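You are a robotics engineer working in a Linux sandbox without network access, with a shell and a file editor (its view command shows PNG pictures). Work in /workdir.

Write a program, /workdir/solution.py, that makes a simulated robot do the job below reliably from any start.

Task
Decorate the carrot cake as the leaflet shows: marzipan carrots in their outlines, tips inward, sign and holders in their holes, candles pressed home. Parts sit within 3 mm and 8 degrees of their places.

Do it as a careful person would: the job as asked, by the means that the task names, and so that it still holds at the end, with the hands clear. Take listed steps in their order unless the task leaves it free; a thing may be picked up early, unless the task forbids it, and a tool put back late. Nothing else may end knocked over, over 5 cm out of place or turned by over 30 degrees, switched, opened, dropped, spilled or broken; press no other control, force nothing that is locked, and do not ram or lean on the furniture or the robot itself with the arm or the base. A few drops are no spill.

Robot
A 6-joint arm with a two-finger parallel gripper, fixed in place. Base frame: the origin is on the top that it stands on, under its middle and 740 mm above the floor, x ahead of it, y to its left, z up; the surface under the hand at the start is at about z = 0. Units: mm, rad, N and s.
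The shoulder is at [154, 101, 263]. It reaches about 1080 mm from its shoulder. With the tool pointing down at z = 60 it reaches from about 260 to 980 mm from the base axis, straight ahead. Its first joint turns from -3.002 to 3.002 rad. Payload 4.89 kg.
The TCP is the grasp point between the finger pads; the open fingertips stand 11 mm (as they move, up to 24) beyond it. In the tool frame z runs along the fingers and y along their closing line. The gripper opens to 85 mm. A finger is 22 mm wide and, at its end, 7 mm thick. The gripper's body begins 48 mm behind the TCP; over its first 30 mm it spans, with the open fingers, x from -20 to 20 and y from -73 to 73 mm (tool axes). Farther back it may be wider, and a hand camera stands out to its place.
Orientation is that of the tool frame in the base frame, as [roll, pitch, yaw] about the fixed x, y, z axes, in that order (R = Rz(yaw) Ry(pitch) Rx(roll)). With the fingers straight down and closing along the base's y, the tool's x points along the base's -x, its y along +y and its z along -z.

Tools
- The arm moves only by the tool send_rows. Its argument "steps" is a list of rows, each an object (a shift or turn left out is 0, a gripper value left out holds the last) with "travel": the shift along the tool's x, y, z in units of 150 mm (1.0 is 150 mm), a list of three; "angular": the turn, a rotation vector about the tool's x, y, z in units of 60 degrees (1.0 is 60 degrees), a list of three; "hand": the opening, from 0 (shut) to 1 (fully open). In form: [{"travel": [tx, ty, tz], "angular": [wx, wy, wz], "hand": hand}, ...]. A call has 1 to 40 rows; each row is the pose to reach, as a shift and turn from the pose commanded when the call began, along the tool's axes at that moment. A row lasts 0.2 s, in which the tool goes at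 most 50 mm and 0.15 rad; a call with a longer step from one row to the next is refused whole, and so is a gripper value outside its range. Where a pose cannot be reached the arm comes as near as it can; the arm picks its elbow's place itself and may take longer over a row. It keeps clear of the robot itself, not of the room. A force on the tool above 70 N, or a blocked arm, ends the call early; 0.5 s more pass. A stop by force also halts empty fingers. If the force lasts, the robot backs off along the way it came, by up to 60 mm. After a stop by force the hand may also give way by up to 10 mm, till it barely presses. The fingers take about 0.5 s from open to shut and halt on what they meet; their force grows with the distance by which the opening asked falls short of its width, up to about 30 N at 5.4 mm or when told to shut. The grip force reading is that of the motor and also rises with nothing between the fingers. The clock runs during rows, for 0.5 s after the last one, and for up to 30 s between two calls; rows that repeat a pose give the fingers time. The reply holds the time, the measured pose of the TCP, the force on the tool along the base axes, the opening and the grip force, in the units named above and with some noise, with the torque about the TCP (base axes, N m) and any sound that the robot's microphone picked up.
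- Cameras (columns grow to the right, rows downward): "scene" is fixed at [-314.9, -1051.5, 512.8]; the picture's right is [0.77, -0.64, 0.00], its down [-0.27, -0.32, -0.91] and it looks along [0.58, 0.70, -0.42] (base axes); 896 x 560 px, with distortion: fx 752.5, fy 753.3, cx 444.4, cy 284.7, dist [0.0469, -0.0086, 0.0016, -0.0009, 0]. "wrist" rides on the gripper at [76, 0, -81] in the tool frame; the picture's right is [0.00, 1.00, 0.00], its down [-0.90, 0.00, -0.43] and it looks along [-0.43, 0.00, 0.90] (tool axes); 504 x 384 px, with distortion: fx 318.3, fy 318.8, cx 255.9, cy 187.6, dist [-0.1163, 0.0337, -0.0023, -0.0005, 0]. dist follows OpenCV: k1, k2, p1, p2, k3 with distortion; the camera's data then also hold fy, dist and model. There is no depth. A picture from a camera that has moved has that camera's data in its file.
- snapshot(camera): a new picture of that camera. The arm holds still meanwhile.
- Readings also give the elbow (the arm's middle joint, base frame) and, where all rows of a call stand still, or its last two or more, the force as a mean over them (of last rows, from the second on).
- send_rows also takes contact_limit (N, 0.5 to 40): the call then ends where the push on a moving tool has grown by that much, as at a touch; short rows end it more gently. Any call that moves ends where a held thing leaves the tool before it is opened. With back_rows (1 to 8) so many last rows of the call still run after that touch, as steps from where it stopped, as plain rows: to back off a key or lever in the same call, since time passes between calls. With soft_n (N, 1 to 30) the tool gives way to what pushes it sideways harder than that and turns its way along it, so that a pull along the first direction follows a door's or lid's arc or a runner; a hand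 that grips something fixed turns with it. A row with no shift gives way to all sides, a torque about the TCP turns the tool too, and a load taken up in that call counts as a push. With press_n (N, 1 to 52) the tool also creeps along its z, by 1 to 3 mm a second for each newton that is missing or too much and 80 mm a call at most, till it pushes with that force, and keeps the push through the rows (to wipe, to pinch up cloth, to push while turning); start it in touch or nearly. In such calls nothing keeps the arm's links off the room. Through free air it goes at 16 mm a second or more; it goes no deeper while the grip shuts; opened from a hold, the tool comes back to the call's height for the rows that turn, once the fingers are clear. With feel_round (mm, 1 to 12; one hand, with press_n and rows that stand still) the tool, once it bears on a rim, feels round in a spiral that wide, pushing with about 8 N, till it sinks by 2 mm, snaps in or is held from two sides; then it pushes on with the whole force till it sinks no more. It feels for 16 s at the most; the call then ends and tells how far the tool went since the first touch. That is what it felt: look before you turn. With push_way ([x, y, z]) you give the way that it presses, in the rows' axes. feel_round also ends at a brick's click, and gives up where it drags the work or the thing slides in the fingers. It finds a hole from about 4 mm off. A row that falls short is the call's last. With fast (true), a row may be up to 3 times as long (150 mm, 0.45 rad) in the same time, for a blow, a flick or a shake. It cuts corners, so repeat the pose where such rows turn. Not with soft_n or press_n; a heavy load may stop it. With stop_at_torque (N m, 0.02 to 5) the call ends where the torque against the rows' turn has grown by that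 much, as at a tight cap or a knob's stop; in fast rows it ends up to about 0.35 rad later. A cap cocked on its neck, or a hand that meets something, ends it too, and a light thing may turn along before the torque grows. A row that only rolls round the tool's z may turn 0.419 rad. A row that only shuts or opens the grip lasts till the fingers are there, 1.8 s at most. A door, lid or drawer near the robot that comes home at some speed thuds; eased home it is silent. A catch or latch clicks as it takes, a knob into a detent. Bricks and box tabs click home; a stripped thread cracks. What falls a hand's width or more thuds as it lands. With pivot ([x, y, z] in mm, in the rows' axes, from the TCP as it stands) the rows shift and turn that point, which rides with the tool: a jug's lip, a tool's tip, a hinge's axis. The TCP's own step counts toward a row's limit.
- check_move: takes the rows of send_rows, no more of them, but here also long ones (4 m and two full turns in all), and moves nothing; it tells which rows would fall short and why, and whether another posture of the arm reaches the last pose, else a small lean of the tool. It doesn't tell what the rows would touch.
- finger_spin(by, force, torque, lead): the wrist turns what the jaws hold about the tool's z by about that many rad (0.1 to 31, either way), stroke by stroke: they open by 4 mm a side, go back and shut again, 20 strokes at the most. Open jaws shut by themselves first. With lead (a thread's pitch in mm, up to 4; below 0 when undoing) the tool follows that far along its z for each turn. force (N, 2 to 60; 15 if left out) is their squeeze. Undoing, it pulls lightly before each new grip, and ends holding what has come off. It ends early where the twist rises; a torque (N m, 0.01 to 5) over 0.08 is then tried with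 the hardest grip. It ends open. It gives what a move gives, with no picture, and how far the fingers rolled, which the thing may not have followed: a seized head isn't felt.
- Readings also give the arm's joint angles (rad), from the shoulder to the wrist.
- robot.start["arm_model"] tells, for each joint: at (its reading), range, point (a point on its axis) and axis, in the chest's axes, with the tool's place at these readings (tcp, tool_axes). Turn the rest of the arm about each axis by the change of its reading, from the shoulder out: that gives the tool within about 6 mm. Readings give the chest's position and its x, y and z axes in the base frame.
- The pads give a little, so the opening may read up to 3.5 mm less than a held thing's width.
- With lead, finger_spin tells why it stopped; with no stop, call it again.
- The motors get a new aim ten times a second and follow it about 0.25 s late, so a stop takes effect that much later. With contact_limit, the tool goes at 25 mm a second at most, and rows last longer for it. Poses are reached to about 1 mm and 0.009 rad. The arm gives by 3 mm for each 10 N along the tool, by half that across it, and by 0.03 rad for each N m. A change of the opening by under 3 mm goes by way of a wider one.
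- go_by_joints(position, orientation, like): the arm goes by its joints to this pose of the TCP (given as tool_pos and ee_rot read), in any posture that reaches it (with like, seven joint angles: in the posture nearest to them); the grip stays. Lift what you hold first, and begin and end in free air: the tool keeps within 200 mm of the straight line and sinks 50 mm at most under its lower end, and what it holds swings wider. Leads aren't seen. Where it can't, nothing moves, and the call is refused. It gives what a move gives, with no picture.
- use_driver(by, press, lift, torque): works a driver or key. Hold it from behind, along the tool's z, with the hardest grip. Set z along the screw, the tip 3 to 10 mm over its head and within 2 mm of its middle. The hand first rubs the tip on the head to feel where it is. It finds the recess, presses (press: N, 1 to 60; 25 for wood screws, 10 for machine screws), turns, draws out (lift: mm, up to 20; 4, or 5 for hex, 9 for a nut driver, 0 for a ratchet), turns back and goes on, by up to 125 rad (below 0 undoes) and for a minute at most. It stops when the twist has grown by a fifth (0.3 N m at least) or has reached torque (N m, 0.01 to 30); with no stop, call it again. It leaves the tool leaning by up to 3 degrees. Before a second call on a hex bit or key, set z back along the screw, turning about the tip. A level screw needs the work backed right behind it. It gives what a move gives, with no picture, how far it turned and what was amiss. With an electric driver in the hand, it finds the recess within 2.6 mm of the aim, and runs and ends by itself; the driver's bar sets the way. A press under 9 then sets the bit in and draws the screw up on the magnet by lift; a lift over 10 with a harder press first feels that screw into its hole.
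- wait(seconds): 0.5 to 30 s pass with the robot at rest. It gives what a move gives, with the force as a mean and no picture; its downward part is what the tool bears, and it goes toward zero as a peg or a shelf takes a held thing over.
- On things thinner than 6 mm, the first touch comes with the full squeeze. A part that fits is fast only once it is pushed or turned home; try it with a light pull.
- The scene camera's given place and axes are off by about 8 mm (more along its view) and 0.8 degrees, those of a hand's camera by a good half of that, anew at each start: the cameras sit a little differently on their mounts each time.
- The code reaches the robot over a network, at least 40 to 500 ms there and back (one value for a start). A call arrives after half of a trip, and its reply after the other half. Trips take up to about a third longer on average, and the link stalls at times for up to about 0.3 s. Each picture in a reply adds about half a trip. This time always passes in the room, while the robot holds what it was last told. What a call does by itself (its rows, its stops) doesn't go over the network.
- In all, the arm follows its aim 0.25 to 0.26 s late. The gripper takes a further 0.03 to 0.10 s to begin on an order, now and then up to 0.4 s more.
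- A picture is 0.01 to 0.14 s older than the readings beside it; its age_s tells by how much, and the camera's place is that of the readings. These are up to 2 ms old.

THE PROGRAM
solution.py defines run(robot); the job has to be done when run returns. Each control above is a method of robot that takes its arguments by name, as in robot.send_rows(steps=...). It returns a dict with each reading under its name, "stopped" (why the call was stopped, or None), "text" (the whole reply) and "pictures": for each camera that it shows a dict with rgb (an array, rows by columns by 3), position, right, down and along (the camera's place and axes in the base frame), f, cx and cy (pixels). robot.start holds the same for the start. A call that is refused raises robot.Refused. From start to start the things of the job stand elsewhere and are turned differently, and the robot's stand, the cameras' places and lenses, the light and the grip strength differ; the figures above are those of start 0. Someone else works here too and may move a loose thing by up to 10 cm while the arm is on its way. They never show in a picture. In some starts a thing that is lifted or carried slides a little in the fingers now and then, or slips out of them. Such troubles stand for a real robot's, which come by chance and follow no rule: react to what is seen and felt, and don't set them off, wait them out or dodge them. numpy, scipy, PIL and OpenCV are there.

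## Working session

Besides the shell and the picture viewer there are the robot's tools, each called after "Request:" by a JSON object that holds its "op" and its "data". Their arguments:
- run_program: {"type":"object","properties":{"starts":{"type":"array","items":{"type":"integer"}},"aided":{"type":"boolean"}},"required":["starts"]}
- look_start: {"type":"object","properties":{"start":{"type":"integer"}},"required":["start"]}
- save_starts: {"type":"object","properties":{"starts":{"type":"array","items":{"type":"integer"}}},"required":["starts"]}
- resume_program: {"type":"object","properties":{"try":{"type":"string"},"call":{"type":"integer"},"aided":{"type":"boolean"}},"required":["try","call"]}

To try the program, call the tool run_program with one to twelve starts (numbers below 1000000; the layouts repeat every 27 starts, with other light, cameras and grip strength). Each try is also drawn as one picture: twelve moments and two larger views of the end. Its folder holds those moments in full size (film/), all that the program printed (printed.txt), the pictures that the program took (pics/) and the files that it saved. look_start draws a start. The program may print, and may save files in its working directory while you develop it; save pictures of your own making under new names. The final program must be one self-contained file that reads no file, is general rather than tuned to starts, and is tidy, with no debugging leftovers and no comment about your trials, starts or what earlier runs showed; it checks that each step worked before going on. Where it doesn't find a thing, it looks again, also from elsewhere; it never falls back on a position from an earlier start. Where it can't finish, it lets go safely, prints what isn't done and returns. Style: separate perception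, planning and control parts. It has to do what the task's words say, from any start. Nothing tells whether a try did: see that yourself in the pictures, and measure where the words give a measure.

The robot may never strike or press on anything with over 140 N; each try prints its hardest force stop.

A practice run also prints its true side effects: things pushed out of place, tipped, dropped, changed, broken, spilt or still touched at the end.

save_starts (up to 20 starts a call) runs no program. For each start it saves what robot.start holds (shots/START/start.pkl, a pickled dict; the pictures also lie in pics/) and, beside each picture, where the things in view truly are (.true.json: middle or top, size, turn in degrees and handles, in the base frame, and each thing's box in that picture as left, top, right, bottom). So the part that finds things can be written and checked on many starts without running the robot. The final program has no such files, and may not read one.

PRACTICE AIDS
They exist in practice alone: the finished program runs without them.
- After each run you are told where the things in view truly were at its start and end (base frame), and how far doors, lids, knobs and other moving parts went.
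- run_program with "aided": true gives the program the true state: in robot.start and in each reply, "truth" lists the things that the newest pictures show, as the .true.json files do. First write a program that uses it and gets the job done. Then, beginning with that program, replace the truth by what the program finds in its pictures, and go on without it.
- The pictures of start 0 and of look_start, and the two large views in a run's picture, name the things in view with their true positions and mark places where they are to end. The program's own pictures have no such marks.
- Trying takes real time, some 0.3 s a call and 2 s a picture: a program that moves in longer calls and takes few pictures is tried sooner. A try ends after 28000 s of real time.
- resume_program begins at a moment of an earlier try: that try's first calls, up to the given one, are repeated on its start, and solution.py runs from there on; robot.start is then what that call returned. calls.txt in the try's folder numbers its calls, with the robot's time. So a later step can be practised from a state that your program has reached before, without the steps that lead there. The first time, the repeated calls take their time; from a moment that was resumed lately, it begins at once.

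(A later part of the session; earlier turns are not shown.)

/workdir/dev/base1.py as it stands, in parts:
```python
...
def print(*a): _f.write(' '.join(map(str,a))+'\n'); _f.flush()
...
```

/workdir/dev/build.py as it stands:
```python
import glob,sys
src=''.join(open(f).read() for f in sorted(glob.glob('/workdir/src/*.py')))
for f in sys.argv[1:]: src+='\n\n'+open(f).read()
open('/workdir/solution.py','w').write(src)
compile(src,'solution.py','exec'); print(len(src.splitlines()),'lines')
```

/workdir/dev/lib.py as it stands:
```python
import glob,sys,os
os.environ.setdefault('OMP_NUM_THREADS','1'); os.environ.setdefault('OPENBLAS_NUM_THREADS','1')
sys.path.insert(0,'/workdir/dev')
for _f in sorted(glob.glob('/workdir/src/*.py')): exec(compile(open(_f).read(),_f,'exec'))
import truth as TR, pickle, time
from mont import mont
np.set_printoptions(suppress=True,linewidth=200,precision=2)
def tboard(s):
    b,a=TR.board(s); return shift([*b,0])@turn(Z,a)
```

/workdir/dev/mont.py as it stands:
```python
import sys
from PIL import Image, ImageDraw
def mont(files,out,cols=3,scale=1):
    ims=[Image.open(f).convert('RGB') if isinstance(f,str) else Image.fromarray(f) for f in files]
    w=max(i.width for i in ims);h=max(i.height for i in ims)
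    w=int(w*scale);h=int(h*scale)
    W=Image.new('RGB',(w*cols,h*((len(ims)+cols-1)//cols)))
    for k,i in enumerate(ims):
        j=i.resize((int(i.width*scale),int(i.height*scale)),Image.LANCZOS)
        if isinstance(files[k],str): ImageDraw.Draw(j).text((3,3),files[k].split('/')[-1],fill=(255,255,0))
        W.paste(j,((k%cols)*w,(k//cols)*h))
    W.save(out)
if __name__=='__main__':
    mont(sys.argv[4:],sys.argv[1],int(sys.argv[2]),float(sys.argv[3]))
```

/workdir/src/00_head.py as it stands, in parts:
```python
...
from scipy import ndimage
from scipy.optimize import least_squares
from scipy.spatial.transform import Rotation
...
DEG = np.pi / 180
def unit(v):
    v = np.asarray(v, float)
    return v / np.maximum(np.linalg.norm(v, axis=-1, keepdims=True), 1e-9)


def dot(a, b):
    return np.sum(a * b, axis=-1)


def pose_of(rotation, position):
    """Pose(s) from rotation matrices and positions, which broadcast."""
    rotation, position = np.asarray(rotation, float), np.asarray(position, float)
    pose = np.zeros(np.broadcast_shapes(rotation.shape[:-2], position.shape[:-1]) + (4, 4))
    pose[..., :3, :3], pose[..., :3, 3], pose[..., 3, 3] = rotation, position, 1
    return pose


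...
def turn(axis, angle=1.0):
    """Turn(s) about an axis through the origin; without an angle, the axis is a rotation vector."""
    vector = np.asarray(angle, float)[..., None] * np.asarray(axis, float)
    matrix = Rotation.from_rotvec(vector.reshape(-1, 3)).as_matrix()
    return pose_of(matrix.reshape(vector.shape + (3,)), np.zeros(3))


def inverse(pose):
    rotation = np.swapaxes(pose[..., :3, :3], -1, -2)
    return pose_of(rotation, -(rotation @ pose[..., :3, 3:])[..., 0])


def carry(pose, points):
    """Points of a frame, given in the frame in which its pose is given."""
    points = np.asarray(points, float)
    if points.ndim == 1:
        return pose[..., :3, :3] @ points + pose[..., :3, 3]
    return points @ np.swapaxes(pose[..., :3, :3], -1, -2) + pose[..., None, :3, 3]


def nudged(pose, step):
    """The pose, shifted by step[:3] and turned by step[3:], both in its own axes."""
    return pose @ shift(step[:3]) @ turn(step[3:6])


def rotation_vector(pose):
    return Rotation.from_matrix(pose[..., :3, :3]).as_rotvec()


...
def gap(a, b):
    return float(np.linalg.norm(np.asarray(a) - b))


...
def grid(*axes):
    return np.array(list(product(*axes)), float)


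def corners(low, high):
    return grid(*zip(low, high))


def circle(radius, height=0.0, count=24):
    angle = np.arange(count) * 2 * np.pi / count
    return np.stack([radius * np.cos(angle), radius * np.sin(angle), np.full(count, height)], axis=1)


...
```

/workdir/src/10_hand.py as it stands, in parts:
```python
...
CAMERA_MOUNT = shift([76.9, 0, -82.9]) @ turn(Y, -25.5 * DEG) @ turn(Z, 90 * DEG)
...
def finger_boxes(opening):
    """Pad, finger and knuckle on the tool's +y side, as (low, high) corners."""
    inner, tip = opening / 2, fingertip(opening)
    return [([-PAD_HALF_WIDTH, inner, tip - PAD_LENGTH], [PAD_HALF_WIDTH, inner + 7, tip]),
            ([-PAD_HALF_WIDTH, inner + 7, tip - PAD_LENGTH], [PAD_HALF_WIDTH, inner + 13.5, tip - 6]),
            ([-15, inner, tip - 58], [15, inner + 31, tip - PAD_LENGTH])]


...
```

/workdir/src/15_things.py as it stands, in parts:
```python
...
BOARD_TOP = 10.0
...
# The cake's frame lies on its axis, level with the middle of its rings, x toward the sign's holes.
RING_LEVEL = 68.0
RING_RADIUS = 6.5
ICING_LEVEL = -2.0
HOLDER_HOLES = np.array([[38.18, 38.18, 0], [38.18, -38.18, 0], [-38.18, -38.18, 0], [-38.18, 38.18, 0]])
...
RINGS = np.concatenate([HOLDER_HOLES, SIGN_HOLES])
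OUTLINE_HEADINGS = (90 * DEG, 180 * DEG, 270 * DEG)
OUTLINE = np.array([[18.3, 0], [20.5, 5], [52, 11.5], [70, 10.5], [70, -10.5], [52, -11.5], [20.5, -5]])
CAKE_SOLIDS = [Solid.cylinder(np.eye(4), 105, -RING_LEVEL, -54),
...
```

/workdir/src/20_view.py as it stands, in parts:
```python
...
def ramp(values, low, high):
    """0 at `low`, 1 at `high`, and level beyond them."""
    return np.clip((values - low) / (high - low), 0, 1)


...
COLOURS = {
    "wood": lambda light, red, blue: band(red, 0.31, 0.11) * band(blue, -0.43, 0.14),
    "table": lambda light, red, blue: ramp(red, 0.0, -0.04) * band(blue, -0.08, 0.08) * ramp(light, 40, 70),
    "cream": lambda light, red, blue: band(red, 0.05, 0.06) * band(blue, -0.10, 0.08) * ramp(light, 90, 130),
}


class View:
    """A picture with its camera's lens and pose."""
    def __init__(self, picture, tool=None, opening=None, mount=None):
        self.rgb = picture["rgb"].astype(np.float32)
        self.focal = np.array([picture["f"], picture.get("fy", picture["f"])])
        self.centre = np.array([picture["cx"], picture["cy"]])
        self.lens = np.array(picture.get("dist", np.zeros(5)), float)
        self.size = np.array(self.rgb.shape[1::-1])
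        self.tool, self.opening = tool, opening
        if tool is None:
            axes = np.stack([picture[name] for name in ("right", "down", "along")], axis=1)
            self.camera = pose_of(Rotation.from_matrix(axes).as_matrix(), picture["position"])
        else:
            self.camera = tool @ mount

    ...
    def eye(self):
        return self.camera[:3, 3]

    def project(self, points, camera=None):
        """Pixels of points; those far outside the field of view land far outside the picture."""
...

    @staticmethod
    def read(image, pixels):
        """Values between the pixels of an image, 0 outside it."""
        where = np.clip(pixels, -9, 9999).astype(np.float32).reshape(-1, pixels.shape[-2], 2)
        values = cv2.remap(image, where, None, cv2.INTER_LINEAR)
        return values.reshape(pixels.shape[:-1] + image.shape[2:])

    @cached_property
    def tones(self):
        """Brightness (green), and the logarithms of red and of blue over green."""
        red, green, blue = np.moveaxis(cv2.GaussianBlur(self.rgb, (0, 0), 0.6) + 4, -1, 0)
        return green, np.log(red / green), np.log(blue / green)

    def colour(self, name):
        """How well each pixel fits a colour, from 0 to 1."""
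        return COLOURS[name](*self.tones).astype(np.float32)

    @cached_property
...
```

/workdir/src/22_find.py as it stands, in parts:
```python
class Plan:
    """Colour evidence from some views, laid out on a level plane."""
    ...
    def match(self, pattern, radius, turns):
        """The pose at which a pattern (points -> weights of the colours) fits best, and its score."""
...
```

View /workdir/pics/a.png

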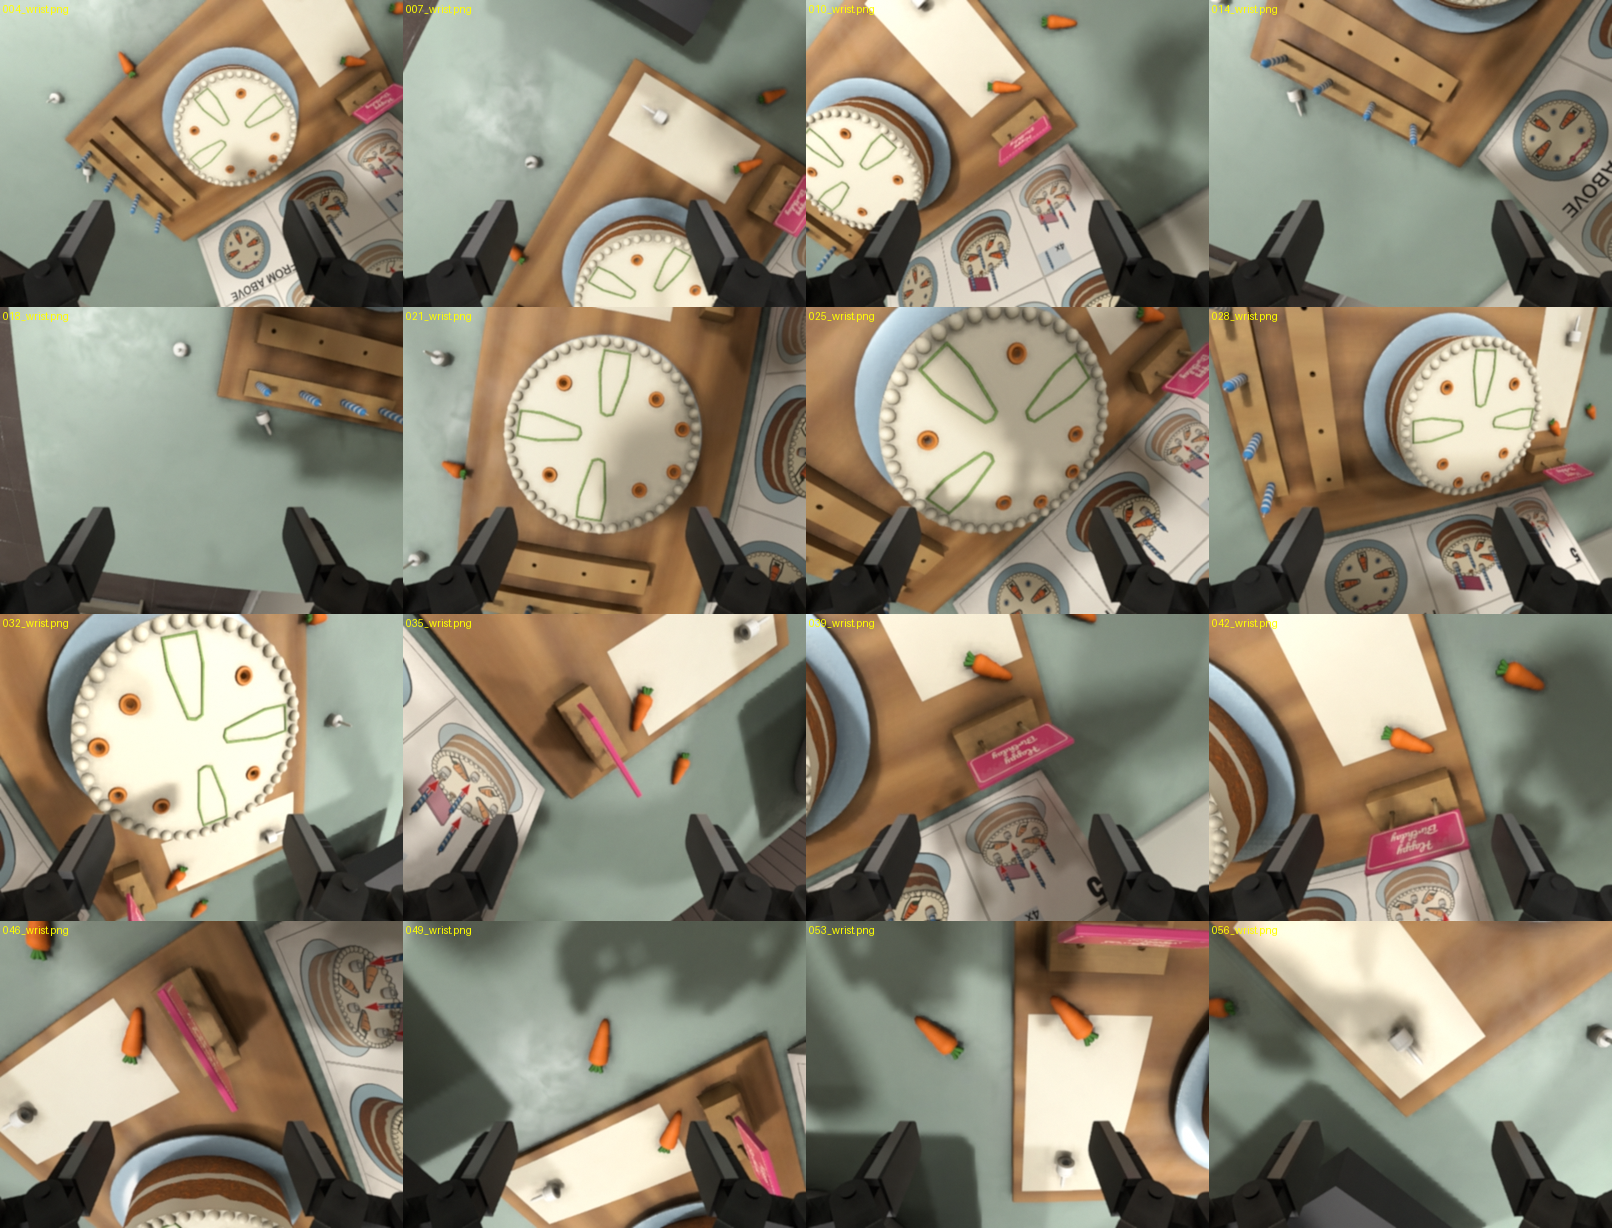

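```bash
cd /workdir
python3 - <<'E'
s=open('/workdir/src/20_view.py').read()
s=s.replace('''ramp(light, 90, 130),
}''','''ramp(light, 90, 130),
    "ring": lambda light, red, blue: ramp(red - blue, 0.4, 0.9) * ramp(red, 0.08, 0.2),
    "outline": lambda light, red, blue: ramp(-red - blue, 0.16, 0.9) * ramp(red, 0.06, 0.0),
}''')
s=s.replace('''        self.tool, self.opening = tool, opening
''','''        self.tool, self.opening, self.colours = tool, opening, {}
''')
s=s.replace('''        return COLOURS[name](*self.tones).astype(np.float32)
''','''        if name not in self.colours:
            self.colours[name] = COLOURS[name](*self.tones).astype(np.float32)
        return self.colours[name]
''')
a=s.index('    @cached_property\n    def clear')
s=s[:a]+'''    def uncovered(self, shapes, margin):
        """1 where none of some convex shapes, each given by points, comes within `margin` pixels."""
        mask = np.ones(self.rgb.shape[:2], np.uint8)
        for points in shapes:
            if np.all((points - self.eye) @ self.camera[:3, 2] > 5):
                cv2.fillConvexPoly(mask, cv2.convexHull(np.round(self.project(points)).astype(np.int32)), 0)
        return cv2.erode(mask, np.ones((2 * margin + 1,) * 2, np.uint8)).astype(np.float32)

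    @cached_property
    def clear(self):
        """1 where the hand does not hide the view, else 0."""
        if self.tool is None:
            return self.uncovered([], 0)
        boxes = [corners(low, high) for low, high in finger_boxes(self.opening)]
        boxes += [box * [1, -1, 1] for box in boxes] + [corners([-20, -66, -70], [20, 66, -46])]
        return self.uncovered([carry(self.tool, box) for box in boxes], 4)


@dataclass
class Marks:
    """Points of a thing that a view shows at some pixels, as measured along some directions."""

    view: View
    points: np.ndarray
    pixels: np.ndarray
    directions: np.ndarray
    weight: float = 1.0

    def misfit(self, pose):
        return dot(self.view.project(carry(pose, self.points)) - self.pixels, self.directions)

    def slopes(self, pose, frame):
        """How the misfit grows as the thing shifts and turns along a frame's axes."""
        points = carry(pose, self.points)
        moved = self.view.project(points + 0.01 * frame[:3, :3].T[:, None]) - self.view.project(points)
        along = dot(moved, self.directions).T / 0.01
        return np.c_[along, np.cross(carry(inverse(frame), points), along)]


@dataclass
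class Belief:
    """A pose that a thing is thought to have, with spreads of shift and turn along a frame's axes."""

    pose: np.ndarray
    spread: np.ndarray
    axes: np.ndarray = field(default_factory=lambda: np.eye(4))

    def rows(self, pose):
        """Slopes and misfits, for nudges of the pose."""
        to_axes = self.axes[:3, :3].T
        off = np.r_[to_axes @ (pose - self.pose)[:3, 3], to_axes @ rotation_vector(pose @ inverse(self.pose))]
        spread = np.asarray(self.spread, float)
        return np.kron(np.eye(2), to_axes @ pose[:3, :3]) / spread[:, None], off / spread


def robust_weights(marks, misfit, tolerance):
    return marks.weight / np.sqrt(1 + (misfit / tolerance) ** 2)


def adjust(pose, all_marks, belief, tolerance):
    """The pose that best agrees with marks and belief; misfits beyond `tolerance` px count for less."""
    for _ in range(2):
        rows = [belief.rows(pose)]
        for marks in all_marks:
            misfit = marks.misfit(pose)
            weights = robust_weights(marks, misfit, tolerance)
            rows.append((marks.slopes(pose, pose) * weights[:, None], misfit * weights))
        slopes, misfits = map(np.concatenate, zip(*rows))
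        pose = nudged(pose, -np.linalg.lstsq(slopes, misfits, rcond=None)[0])
    return pose


def along_polygon(vertices, spacing):
    """Evenly spaced points on a closed polygon, and its direction at each."""
    points, directions = [], []
    for a, b in zip(vertices, np.roll(vertices, -1, axis=0)):
        count = max(round(gap(a, b) / spacing), 1)
        points.append(a + (b - a) * ((np.arange(count) + 0.5) / count)[:, None])
        directions.append(np.tile(unit(b - a), (count, 1)))
    return np.concatenate(points), np.concatenate(directions)


def normals_in(view, points, directions):
    """Unit vectors in the picture at right angles to lines through points."""
    along = unit(view.project(points + 0.1 * directions) - view.project(points))
    return along[:, ::-1] * [1, -1]
'''
open('/workdir/src/20_view.py','w').write(s)
E
cat >> src/22_find.py <<'E'


def outline_points(spacing):
    """Points on the three outlines in the cake's frame, and the lines' directions there."""
    points, directions = along_polygon(np.c_[OUTLINE, np.full(len(OUTLINE), OUTLINE_LEVEL)], spacing)
    turns = turn(Z, np.array(OUTLINE_HEADINGS))
    return carry(turns, points).reshape(-1, 3), carry(turns, directions).reshape(-1, 3)


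def cake_pattern(points):
    """Weights of ring, outline and cream on the cake's top."""
    ring = KDTree(RINGS[:, :2]).query(points)[0] < RING_RADIUS + 1
    line = KDTree(outline_points(1.0)[0][:, :2]).query(points)[0] < 3
    icing = (np.linalg.norm(points, axis=-1) < 72) & ~ring & ~line
    return np.stack([ring, line, icing], axis=-1) @ np.array([[4, 0, 0], [-0.5, 6, 0], [-0.6, -0.6, 0.15]])


def find_cake(view, board):
    """The cake's rough pose in one view, or None."""
    plan = Plan([view], ("ring", "outline", "cream"), carry(board, [-70, 0, BOARD_TOP + RING_LEVEL]), 380, 2.5)
    pose, score = plan.match(cake_pattern, 75, 90)
    return pose if score > 0.1 else None


def ring_marks(view, cake, free):
    """The middles of those rings that a view shows whole."""
    patch = grid(*[np.arange(-9, 9.1, 0.75)] * 2, [0])
    patch = patch[np.linalg.norm(patch, axis=1) < 9]
    middles = RINGS.copy()
    for _ in range(5):
        pixels = view.project(carry(cake, middles[:, None] + patch))
        weights = view.read(view.colour("ring"), pixels)
        middles += weights @ patch / np.maximum(weights.sum(axis=1, keepdims=True), 1)
    share = weights.mean(axis=1) / (RING_RADIUS / 9) ** 2
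    whole = (view.read(free, pixels).min(axis=1) > 0.5) & (share > 0.65) & (share < 1.5)
    return Marks(view, np.repeat(RINGS[whole], 2, axis=0),
                 np.repeat(view.project(carry(cake, middles[whole])), 2, axis=0),
                 np.tile(np.eye(2), (whole.sum(), 1)), weight=3.0)


def outline_marks(view, cake, free, reach):
    """The middle of the outlines' piping, sought up to `reach` mm to either side."""
    points, directions = outline_points(6.0)
    across, steps = np.cross(directions, Z), np.linspace(-reach, reach, 21)
    pixels = view.project(carry(cake, points[:, None] + across[:, None] * steps[:, None]))
    profile = view.read(view.colour("outline"), pixels)
    weights = np.maximum(profile - 0.5 * profile.max(axis=1, keepdims=True), 0)
    seen = (profile.max(axis=1) > 0.12) & (view.read(free, pixels).min(axis=1) > 0.5)
    seen &= weights[:, [0, -1]].max(axis=1) == 0
    found = points + across * (weights @ steps / np.maximum(weights.sum(axis=1), 1e-6))[:, None]
    normals = normals_in(view, carry(cake, points), directions @ cake[:3, :3].T)
    return Marks(view, points[seen], view.project(carry(cake, found))[seen], normals[seen])


def cake_marks(views, cake, covers, reach):
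    """Marks on the cake's top wherever none of the convex shapes in `covers` hides it."""
    marks = []
    for view in views:
        free = view.clear * view.uncovered(covers, 1)
        marks += [ring_marks(view, cake, free), outline_marks(view, cake, free, reach)]
    return [some for some in marks if len(some.points)]


def fit_cake(views, belief, covers=()):
    """The cake's pose near a believed one, and the marks that bear it out."""
    cake = belief.pose
    for reach, tolerance in ((6, 3), (5, 1.5), (3.5, 0.7), (3, 0.5)):
        marks = cake_marks(views, cake, covers, reach)
        cake = adjust(cake, marks, belief, tolerance)
    return cake, marks


def support(all_marks, pose):
    """The weighted count of marks that agree with a pose."""
    return sum(marks.weight * np.sum(np.abs(marks.misfit(pose)) < 1) for marks in all_marks)


def calibrate(views, cake):
    """The camera's mount and the cake's pose that bring several views of the cake into line."""
    mount = CAMERA_MOUNT
    nominal = Belief(CAMERA_MOUNT, [8, 8, 8, 0.015, 0.015, 0.015])
    loose = [12, 12, 12, 0.15, 0.15, 0.1]
    fits = [fit_cake([view], Belief(cake, loose)) for view in views]
    all_marks = [marks for pose, found in fits if support(found, pose) > 30 for marks in found]
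    for tolerance in (10, 10, 3, 1, 0.5, 0.5, 0.5, 0.5):
        slopes, misfits = nominal.rows(mount)
        rows = [(np.c_[np.zeros((6, 6)), slopes], misfits)]
        for marks in all_marks:
            misfit = marks.misfit(cake)
            weights = robust_weights(marks, misfit, tolerance)
            slopes = np.c_[marks.slopes(cake, cake), -marks.slopes(cake, marks.view.camera)]
            rows.append((slopes * weights[:, None], misfit * weights))
        slopes, misfits = map(np.concatenate, zip(*rows))
        step = -np.linalg.lstsq(slopes, misfits, rcond=None)[0]
        cake, mount = nudged(cake, step[:6]), nudged(mount, step[6:])
        for view in views:
            view.camera = view.tool @ mount
    return mount, cake, all_marks
E
sed -i 's/^from scipy.optimize import least_squares/from scipy.spatial import KDTree/' src/00_head.py
sed -i 's/^ICING_LEVEL = -2.0/ICING_LEVEL = -2.0\nOUTLINE_LEVEL = -1.3/' src/15_things.py
cat >> dev/lib.py <<'E'
def runs(pat='01[01]'):
    R={}
    for d in sorted(glob.glob(f'/workdir/runs/{pat}_start*')): R[int(d.split('start')[-1])]=d
    return dict(sorted(R.items()))
def tool_of(r): return pose_of(Rotation.from_euler('xyz',r['ee_rot']).as_matrix(),r['tool_pos'])
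def load(d,mount=None):
    S=pickle.load(open(d+'/shots.pkl','rb'))
    for x in S:
        x['view']=View(x['picture'],tool_of(x['reading']),x['reading']['opening'],CAMERA_MOUNT if mount is None else mount) if x['camera']=='wrist' else View(x['picture'])
    return S
def alltruth(S):
    K={}
    for x in S:
        for t in x['truth'] or []: K[(t['name'],tuple(t['centre']))]=t
    return list(K.values())
E
cat > dev/t_cal.py <<'E'
from lib import *
out={}
for s,d in runs().items():
    S=load(d); B=tboard(s); ck=[t for t in alltruth(S) if t['name']=='carrot cake'][0]
    t=time.time(); v=S[0]['view']
    plan = Plan([v], ("ring", "outline", "cream"), carry(B, [-70, 0, BOARD_TOP + RING_LEVEL]), 380, 2.5)
    c0, score = plan.match(cake_pattern, 75, 90); t1=time.time()
    V=[x['view'] for x in S if x['tag']=='cake']+[v]
    c1,mk=fit_cake([v],Belief(c0,[12,12,12,.1,.1,.1]))
    mount,cake,marks=calibrate(V,c1)
    E=inverse(CAMERA_MOUNT)@mount
    # motion between reading and picture
    dd=np.array([x['picture']['position']-(x['view'].tool@CAMERA_MOUNT)[:3,3] for x in S])
    print(s,'sc %.2f'%score,(c0[:2,3]-ck['centre'][:2]).round(),support(mk,c1),'| cake',cake[:2,3]-ck['centre'][:2],cake[2,3].round(2),np.degrees(rotation_vector(turn(Z,-(ck['yaw']+90)*DEG)@cake)),'mount',E[:3,3],np.degrees(rotation_vector(E)),'n',support(marks,cake),
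      'rms',np.array([np.sqrt(np.mean(np.concatenate([m.misfit(cake) for m in marks if m.weight==w])**2)) for w in (3,1)]),'%.1f %.1f'%(t1-t,time.time()-t1))
    out[s]=(mount,cake)
pickle.dump(out,open('/workdir/dev/cal.pkl','wb'))
E
./py dev/t_cal.py
```

```text
0 sc 0.31 [2. 0.] 35.0 | cake [0.17 0.06] 79.19 [0.03 0.17 0.07] mount [  1.34  -1.7  -11.51] [-0.08  0.01 -0.32] n 488.0 rms [0.28 0.47] 2.0 0.5
1 sc 0.25 [ 0. -5.] 17.0 | cake [0.23 0.11] 79.13 [ 0.01  0.19 -0.03] mount [ 2.47 -2.76 -5.94] [-0.04  0.34  0.1 ] n 483.0 rms [0.3  0.46] 1.8 0.4
2 sc 0.22 [ 4. -0.] 1.0 | cake [-0.23  0.32] 77.89 [0.05 0.31 0.  ] mount [ 1.08 -0.45 -0.27] [0.16 0.33 0.25] n 489.0 rms [0.39 0.52] 1.9 0.4
3 sc 0.30 [-6.  3.] 6.0 | cake [-0.34 -0.2 ] 79.06 [0.14 0.1  0.01] mount [-2.82  4.98  5.6 ] [ 0.13 -0.28  0.38] n 485.0 rms [0.35 0.47] 1.8 0.3
5 sc 0.29 [2. 0.] 29.0 | cake [0.07 0.03] 79.08 [0.1  0.42 0.  ] mount [-2.48 -2.5  -3.05] [-0.09  0.28  0.02] n 478.0 rms [0.38 0.47] 1.8 0.4
6 sc 0.28 [-2.  2.] 15.0 | cake [ 0.17 -0.2 ] 79.35 [-0.09  0.47  0.11] mount [-0.81  2.4  -9.29] [-0.11 -0.27  0.36] n 489.0 rms [0.29 0.49] 2.0 0.3
8 sc 0.26 [2. 2.] 95.0 | cake [0.14 0.43] 79.66 [ 0.17  0.52 -0.18] mount [0.61 0.1  0.55] [ 0.11  0.07 -0.07] n 458.0 rms [0.44 0.6 ] 1.6 0.3
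9 sc 0.29 [-1.  2.] 42.0 | cake [ 0.29 -0.02] 78.99 [-0.05  0.45 -0.03] mount [-4.3   1.72 -7.08] [0.01 0.15 0.4 ] n 488.0 rms [0.3  0.48] 2.0 0.4
10 sc 0.14 [-3. -4.] 5.0 | cake [-3.95 -0.15] 76.89 [0.86 6.43 0.15] mount [ 3.24 -1.72  5.16] [0.43 0.33 0.05] n 439.0 rms [0.38 0.47] 2.3 0.5
11 sc 0.32 [3. 3.] 16.0 | cake [-0.11  0.29] 78.99 [0.17 0.32 0.  ] mount [-2.18 -2.91  2.07] [-0.14 -0.01 -0.13] n 499.0 rms [0.29 0.46] 1.8 0.3
12 sc 0.16 [-5.  1.] 1.0 | cake [0.13 3.35] 76.56 [-1.21 -5.52  0.9 ] mount [-2.39  1.79 -1.25] [-0.35  0.44 -0.6 ] n 334.0 rms [0.33 0.57] 1.7 0.3
13 sc 0.28 [5. 7.] 18.0 | cake [-0.19 -0.26] 78.41 [-0.05  0.3   0.08] mount [ -3.26  -5.07 -10.76] [-0.25 -0.34 -0.1 ] n 398.0 rms [0.25 0.46] 1.6 0.3
14 sc 0.30 [-2.  2.] 2.0 | cake [ 0.35 -0.35] 79.68 [ 0.18  0.32 -0.1 ] mount [-3.06  0.48  3.04] [-0.19  0.07 -0.12] n 482.0 rms [0.32 0.53] 1.6 0.5
18 sc 0.23 [-5. -5.] 0.0 | cake [ 0.13 -0.08] 79.88 [ 0.04  0.41 -0.22] mount [ 5.48  2.25 -2.19] [ 0.23 -0.02  0.19] n 455.0 rms [0.34 0.49] 1.8 0.4
19 sc 0.28 [ 0. -2.] 16.0 | cake [ 0.26 -0.33] 79.37 [-0.1   0.2   0.18] mount [ 2.22 -0.41  2.69] [-0.4  -0.09 -0.46] n 479.0 rms [0.37 0.45] 1.8 0.3
20 sc 0.29 [0. 2.] 47.0 | cake [-0.02 -0.03] 78.76 [0.01 0.09 0.07] mount [-0.99 -1.36  1.21] [-0.47 -0.18 -0.36] n 487.0 rms [0.27 0.49] 1.7 0.4
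```

```bash
cd /workdir && cat > /tmp/p.py <<'E'
from lib import *
C=pickle.load(open('dev/cal.pkl','rb'))
rows=[];rr=[];ims=[]
for s,d in runs().items():
    mount,cake=C[s]; S=load(d,mount); V=[x['view'] for x in S if x['tag']=='cake']
    if s in (0,8,18):
        g=grid(np.arange(-85,85,.33),np.arange(-85,85,.33),[-1.3]); n=int(np.sqrt(len(g)))
        for v in V[:1]:
            im=v.read(v.rgb,v.project(carry(cake,g)).reshape(n,n,2)).astype(np.uint8).copy()
            for p in outline_points(3)[0]: im[int(round((p[0]+85)/.33)),int(round((p[1]+85)/.33))]=[255,0,0]
            for p in RINGS: cv2.circle(im,(int(round((p[1]+85)/.33)),int(round((p[0]+85)/.33))),20,(0,0,255))
            ims.append(im)
    P,D=outline_points(6.0)
    for v in V:
        m=outline_marks(v,cake,v.clear,3); f=m.misfit(cake); sl=m.slopes(cake,cake)
        for p,e,g in zip(m.points,f,sl):
            i=np.linalg.norm(P-p,axis=1).argmin(); a=np.cross(D[i],Z)
            rows.append((i,e,g[:3]@a,g[2]))
rows=np.array(rows); n=len(P)//3
A=np.zeros((len(rows),len(P)+1)); A[np.arange(len(rows)),rows[:,0].astype(int)]=rows[:,2]; A[:,-1]=rows[:,3]
x=np.linalg.lstsq(A,-rows[:,1],rcond=None)[0]
print('level',x[-1],'rms',rows[:,1].std(),(A@x+rows[:,1]).std())
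P0=carry(turn(Z,-90*DEG),P[:n])
for i in range(n): print(P0[i,:2],x[[i,i+n,i+2*n]])
mont(ims,'pics/a.png',3,1)
E
./py /tmp/p.py
```

```text
level 0.6278861452710149 rms 0.5247991643550117 0.21374774631580654
[19.4  2.5] [-0.35 -0.33 -0.37]
[23.65  5.65] [-0.08 -0.04 -0.06]
[29.95  6.95] [-0.02  0.03  0.02]
[36.25  8.25] [0.07 0.11 0.09]
[42.55  9.55] [0.13 0.18 0.18]
[48.85 10.85] [0.21 0.26 0.24]
[55.   11.33] [0.2  0.25 0.24]
[61. 11.] [0.1  0.15 0.13]
[67.   10.67] [0.01 0.05 0.03]
[70.    7.88] [-0.06 -0.02 -0.05]
[70.    2.62] [-0.07 -0.03 -0.07]
[70.   -2.62] [-0.09 -0.03 -0.05]
[70.   -7.88] [-0.08 -0.02 -0.05]
[ 67.   -10.67] [0.08 0.05 0.05]
[ 61. -11.] [0.17 0.15 0.14]
[ 55.   -11.33] [0.29 0.26 0.25]
[ 48.85 -10.85] [0.3  0.27 0.25]
[42.55 -9.55] [0.21 0.19 0.17]
[36.25 -8.25] [0.14 0.11 0.08]
[29.95 -6.95] [0.05 0.01 0.01]
[23.65 -5.65] [-0.03 -0.06 -0.07]
[19.4 -2.5] [-0.33 -0.34 -0.37]
```

View /workdir/pics/a.png

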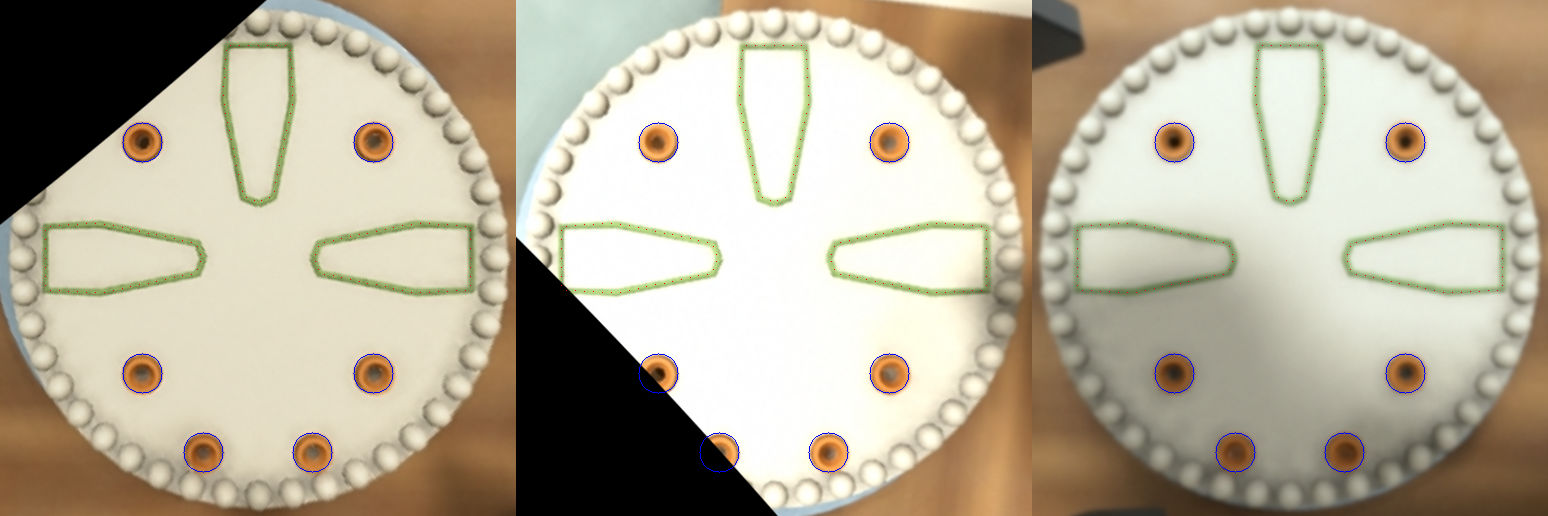

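```bash
cd /workdir && cat > /tmp/p.py <<'E'
import lib
from lib import *
C=pickle.load(open('dev/cal.pkl','rb'))
D={s:load(d) for s,d in runs().items() if s not in (10,12)}
for lev,ol in ((-0.6,[[18,0],[20.4,5],[52,11.8],[70,10.5]]),(-0.2,[[18,0],[20.4,5],[52,11.8],[70,10.5]]),(0.2,[[18,0],[20.4,5],[52,11.8],[70,10.5]]),(-0.2,[[18,0],[20.5,5],[52,12],[70,10.5]])):
    ol=np.array(ol,float); lib.OUTLINE=np.r_[ol,ol[:0:-1]*[1,-1]]; lib.OUTLINE_LEVEL=lev
    R=[]
    for s,S in D.items():
        V=[x['view'] for x in S if x['tag']=='cake']
        for v in V: v.camera=v.tool@C[s][0]
        mount,cake,marks=calibrate(V,C[s][1]) if 0 else (None,None,None)
        for v in V: v.camera=v.tool@CAMERA_MOUNT
        mount,cake,marks=calibrate(V,C[s][1])
        ck=[t for t in alltruth(S) if t['name']=='carrot cake'][0]
        R.append(np.r_[cake[:2,3]-ck['centre'][:2],cake[2,3],np.degrees(rotation_vector(inverse(turn(Z,(ck['yaw']+90)*DEG))@cake)),[np.sqrt(np.mean(np.concatenate([m.misfit(cake) for m in marks if m.weight==w])**2)) for w in (3,1)]])
    R=np.array(R); print(lev,R.mean(0),R.std(0))
E
./py /tmp/p.py
```

```text
-0.6 [ 0.1   0.04 78.86  0.01  0.07 -0.11  0.18  0.52] [0.18 0.27 0.34 0.08 0.17 0.34 0.03 0.02]
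-0.2 [ 0.1   0.04 78.75  0.01 -0.01 -0.11  0.16  0.48] [0.18 0.27 0.33 0.07 0.16 0.34 0.03 0.02]
0.2 [ 0.1   0.04 78.62  0.   -0.11 -0.1   0.16  0.49] [0.19 0.28 0.33 0.07 0.16 0.35 0.03 0.02]
-0.2 [ 0.1   0.04 78.74  0.01 -0.02 -0.11  0.16  0.62] [0.18 0.27 0.33 0.07 0.16 0.35 0.03 0.02]
```

```bash
cd /workdir && sed -i 's/^for lev,ol in .*/for lev,ol in ((-0.3,[[17.9,0],[20.3,5.1],[52,11.2],[70,10.5]]),(-0.3,[[18,0],[20,5],[52,11.2],[70,10.5]]),(-0.3,[[18,0],[20,5],[53,11.3],[70,10.5]])):/' /tmp/p.py && ./py /tmp/p.py
```

```text
-0.3 [ 0.11  0.03 78.81 -0.    0.04 -0.09  0.18  0.16] [0.18 0.27 0.31 0.07 0.16 0.34 0.03 0.02]
-0.3 [ 0.11  0.03 78.81 -0.    0.04 -0.09  0.18  0.16] [0.18 0.27 0.31 0.07 0.16 0.34 0.03 0.02]
-0.3 [ 0.11  0.03 78.81 -0.    0.04 -0.09  0.18  0.18] [0.18 0.27 0.31 0.07 0.16 0.34 0.03 0.01]
```

```bash
cd /workdir && python3 - <<'E'
s=open('/workdir/src/15_things.py').read()
s=s.replace("OUTLINE_LEVEL = -1.3","OUTLINE_LEVEL = -0.3").replace("RING_LEVEL = 68.0","RING_LEVEL = 68.8")
s=s.replace("OUTLINE = np.array([[18.3, 0], [20.5, 5], [52, 11.5], [70, 10.5], [70, -10.5], [52, -11.5], [20.5, -5]])","OUTLINE = np.array([[18, 0], [20, 5], [52, 11.2], [70, 10.5], [70, -10.5], [52, -11.2], [20, -5]])")
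open('/workdir/src/15_things.py','w').write(s)
s=open('/workdir/src/22_find.py').read()
a=s.index('def find_cake'); b=s.index('def ring_marks')
s=s[:a]+'''def spot_cake(view, near, reach):
    """The rough pose of what looks most like the cake within `reach` of a point, and its score."""
    middle = np.array([*near[:2], BOARD_TOP + RING_LEVEL])
    return Plan([view], ("ring", "outline", "cream"), middle, reach + 80, 2.5).match(cake_pattern, 75, 90)


'''+s[b:]
a=s.index('def fit_cake'); b=s.index('def support')
s=s[:a]+'''def fit_cake(views, belief, covers=()):
    """The cake's pose near a believed one, and the marks that bear it out."""
    cake = belief.pose
    for reach, tolerance in ((7, 3), (6, 2), (5, 1), (3.5, 0.7), (3, 0.5)):
        marks = cake_marks(views, cake, covers, reach)
        cake = adjust(cake, marks, belief, tolerance)
    return cake, marks


'''+s[b:]
a=s.index('def calibrate')
s=s[:a]+'''def cake_alone(view, near):
    """The cake's pose by one close view of its bare top, and the marks; None if it is not there."""
    cake, marks = fit_cake([view], Belief(spot_cake(view, near, 130)[0], [10, 10, 6, 0.1, 0.1, 0.1]))
    return (cake, marks) if support(marks, cake) > 45 else None


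def calibrate(views, all_marks, cake):
    """The camera's mount and the cake's pose that bring marks from several views into line."""
    mount = CAMERA_MOUNT
    nominal = Belief(CAMERA_MOUNT, [8, 8, 8, 0.015, 0.015, 0.015])
    for tolerance in (10, 10, 3, 1, 0.5, 0.5, 0.5):
        slopes, misfits = nominal.rows(mount)
        rows = [(np.c_[np.zeros((6, 6)), slopes], misfits)]
        for marks in all_marks:
            misfit = marks.misfit(cake)
            weights = robust_weights(marks, misfit, tolerance)
            slopes = np.c_[marks.slopes(cake, cake), -marks.slopes(cake, marks.view.camera)]
            rows.append((slopes * weights[:, None], misfit * weights))
        step = solve(rows)
        cake, mount = nudged(cake, step[:6]), nudged(mount, step[6:])
        for view in views:
            view.camera = view.tool @ mount
    return mount, cake
'''
open('/workdir/src/22_find.py','w').write(s)
s=open('/workdir/src/20_view.py').read()
s=s.replace('''        slopes, misfits = map(np.concatenate, zip(*rows))
        pose = nudged(pose, -np.linalg.lstsq(slopes, misfits, rcond=None)[0])
''','''        pose = nudged(pose, solve(rows))
''').replace('''def adjust(''','''def solve(rows):
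    """The step that removes most of the misfit, for pairs of slopes and misfits."""
    slopes, misfits = map(np.concatenate, zip(*rows))
    return -np.linalg.lstsq(slopes, misfits, rcond=None)[0]


def adjust(''')
open('/workdir/src/20_view.py','w').write(s)
E
cat > dev/t_cal.py <<'E'
from lib import *
out={}
for s,d in runs().items():
    S=load(d); B=tboard(s); ck=[t for t in alltruth(S) if t['name']=='carrot cake'][0]
    t=time.time(); c0,score=spot_cake(S[0]['view'],carry(B,[-70,0,0]),280)
    V=[x['view'] for x in S if x['tag']=='cake']
    F=[cake_alone(v,c0[:3,3]) for v in V]; marks=[m for f in F if f for m in f[1]]
    mount,cake=calibrate(V,marks,[f for f in F if f][0][0])
    E=inverse(CAMERA_MOUNT)@mount
    print(s,'sc %.2f'%score,[f and int(support(f[1],f[0])) for f in F],'| cake',cake[:2,3]-ck['centre'][:2],cake[2,3].round(2),np.degrees(rotation_vector(turn(Z,-(ck['yaw']+90)*DEG)@cake)),'mount',E[:3,3],np.degrees(rotation_vector(E)),
      'rms',np.array([np.sqrt(np.mean(np.concatenate([m.misfit(cake) for m in marks if m.weight==w])**2)) for w in (3,1)]),'%.1f'%(time.time()-t))
    out[s]=(mount,cake)
pickle.dump(out,open('/workdir/dev/cal.pkl','wb'))
E
./py dev/t_cal.py
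cat > /tmp/p.py <<'E'
from lib import *
C=pickle.load(open('dev/cal.pkl','rb')); ims=[]
for s,d in runs().items():
    for x in load(d,C[s][0]):
        if x['tag'][0]=='candle holder':
            v=x['view']; u=v.project(np.array(x['tag'][1])); im=cv2.getRectSubPix(x['picture']['rgb'],(76,76),tuple(map(float,u))); ims.append(im)
mont(ims,'pics/a.png',16,1.35)
E
./py /tmp/p.py
```

```text
0 sc 0.31 [4, 17, 12, 16] | cake [0.16 0.05] 78.85 [-0.01 -0.15  0.07] mount [  1.27  -1.77 -11.48] [-0.1   0.02 -0.31] rms [0.16 0.13] 6.0
1 sc 0.26 [0, 14, 1, 5] | cake [0.23 0.16] 78.82 [ 0.04  0.03 -0.2 ] mount [ 2.87 -2.32 -5.91] [0.1  0.22 0.28] rms [0.21 0.18] 6.9
2 sc 0.22 [7, 24, 14, 17] | cake [0.04 0.03] 78.43 [-0.03 -0.02  0.05] mount [ 0.54  0.69 -0.92] [0.34 0.48 0.23] rms [0.19 0.17] 6.5
3 sc 0.30 [15, 0, 13, 0] | cake [-0.29 -0.34] 78.68 [ 0.09 -0.17  0.1 ] mount [-3.05  5.4   5.76] [ 0.25 -0.24  0.29] rms [0.2  0.15] 7.7
5 sc 0.29 [10, 21, 31, 2] | cake [0.1  0.02] 78.75 [ 0.08  0.28 -0.03] mount [-2.69 -1.76 -2.83] [0.13 0.33 0.16] rms [0.22 0.17] 7.0
6 sc 0.28 [13, 13, 6, 16] | cake [-0.12  0.23] 78.73 [0.02 0.24 0.4 ] mount [-1.08  1.95 -8.95] [-0.11 -0.24  0.04] rms [0.16 0.15] 6.8
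8 sc 0.26 [41, 43, 73, 46] | cake [0.32 0.7 ] 78.9 [-0.04  0.35 -1.17] mount [ 2.25 -0.85  0.89] [-0.18 -0.5   0.77] rms [0.21 0.17] 6.4
9 sc 0.29 [7, 11, 45, 22] | cake [ 0.37 -0.09] 78.91 [-0.07  0.08 -0.13] mount [-4.18  2.29 -7.17] [0.15 0.13 0.5 ] rms [0.2  0.16] 6.2
10 sc 0.14 [1, 8, 12, 0] | cake [-3.83 -0.11] 76.49 [0.83 6.1  0.23] mount [ 3.03 -1.89  5.34] [ 0.38  0.4  -0.  ] rms [0.26 0.16] 7.2
11 sc 0.32 [11, 1, 36, 3] | cake [0.01 0.22] 78.71 [-0.04  0.1  -0.16] mount [-2.37 -3.11  1.97] [-0.26  0.03  0.08] rms [0.13 0.16] 7.8
12 sc 0.16 [14, 6, 12, 12] | cake [0.2  3.44] 76.1 [-1.38 -5.9   0.75] mount [-1.8   1.45 -1.19] [-0.41  0.27 -0.51] rms [0.2  0.19] 7.1
13 sc 0.27 [13, 0, 0, 1] | cake [ 0.03 -0.2 ] 78.64 [-0.01  0.04  0.09] mount [ -3.33  -4.78 -11.14] [-0.27 -0.31 -0.11] rms [0.16 0.14] 5.8
14 sc 0.30 [26, 16, 1, 16] | cake [ 0.34 -0.46] 79.28 [ 0.09 -0.1   0.09] mount [-3.2   0.29  3.11] [-0.27  0.11 -0.32] rms [0.19 0.16] 5.9
18 sc 0.23 [9, 1, 17, 8] | cake [ 0.1  -0.12] 79.66 [-0.02  0.09 -0.19] mount [ 5.45  2.44 -2.26] [ 0.26 -0.    0.19] rms [0.17 0.16] 6.6
19 sc 0.28 [22, 12, 36, 18] | cake [0.26 0.16] 78.54 [-0.17 -0.18 -0.15] mount [ 3.34 -0.87  2.92] [-0.42 -0.36 -0.21] rms [0.15 0.13] 6.1
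20 sc 0.29 [26, 21, 43, 30] | cake [-0.02  0.  ] 78.49 [ 0.06 -0.06 -0.06] mount [-0.66 -1.04  1.21] [-0.37 -0.28 -0.21] rms [0.14 0.14] 6.6
```

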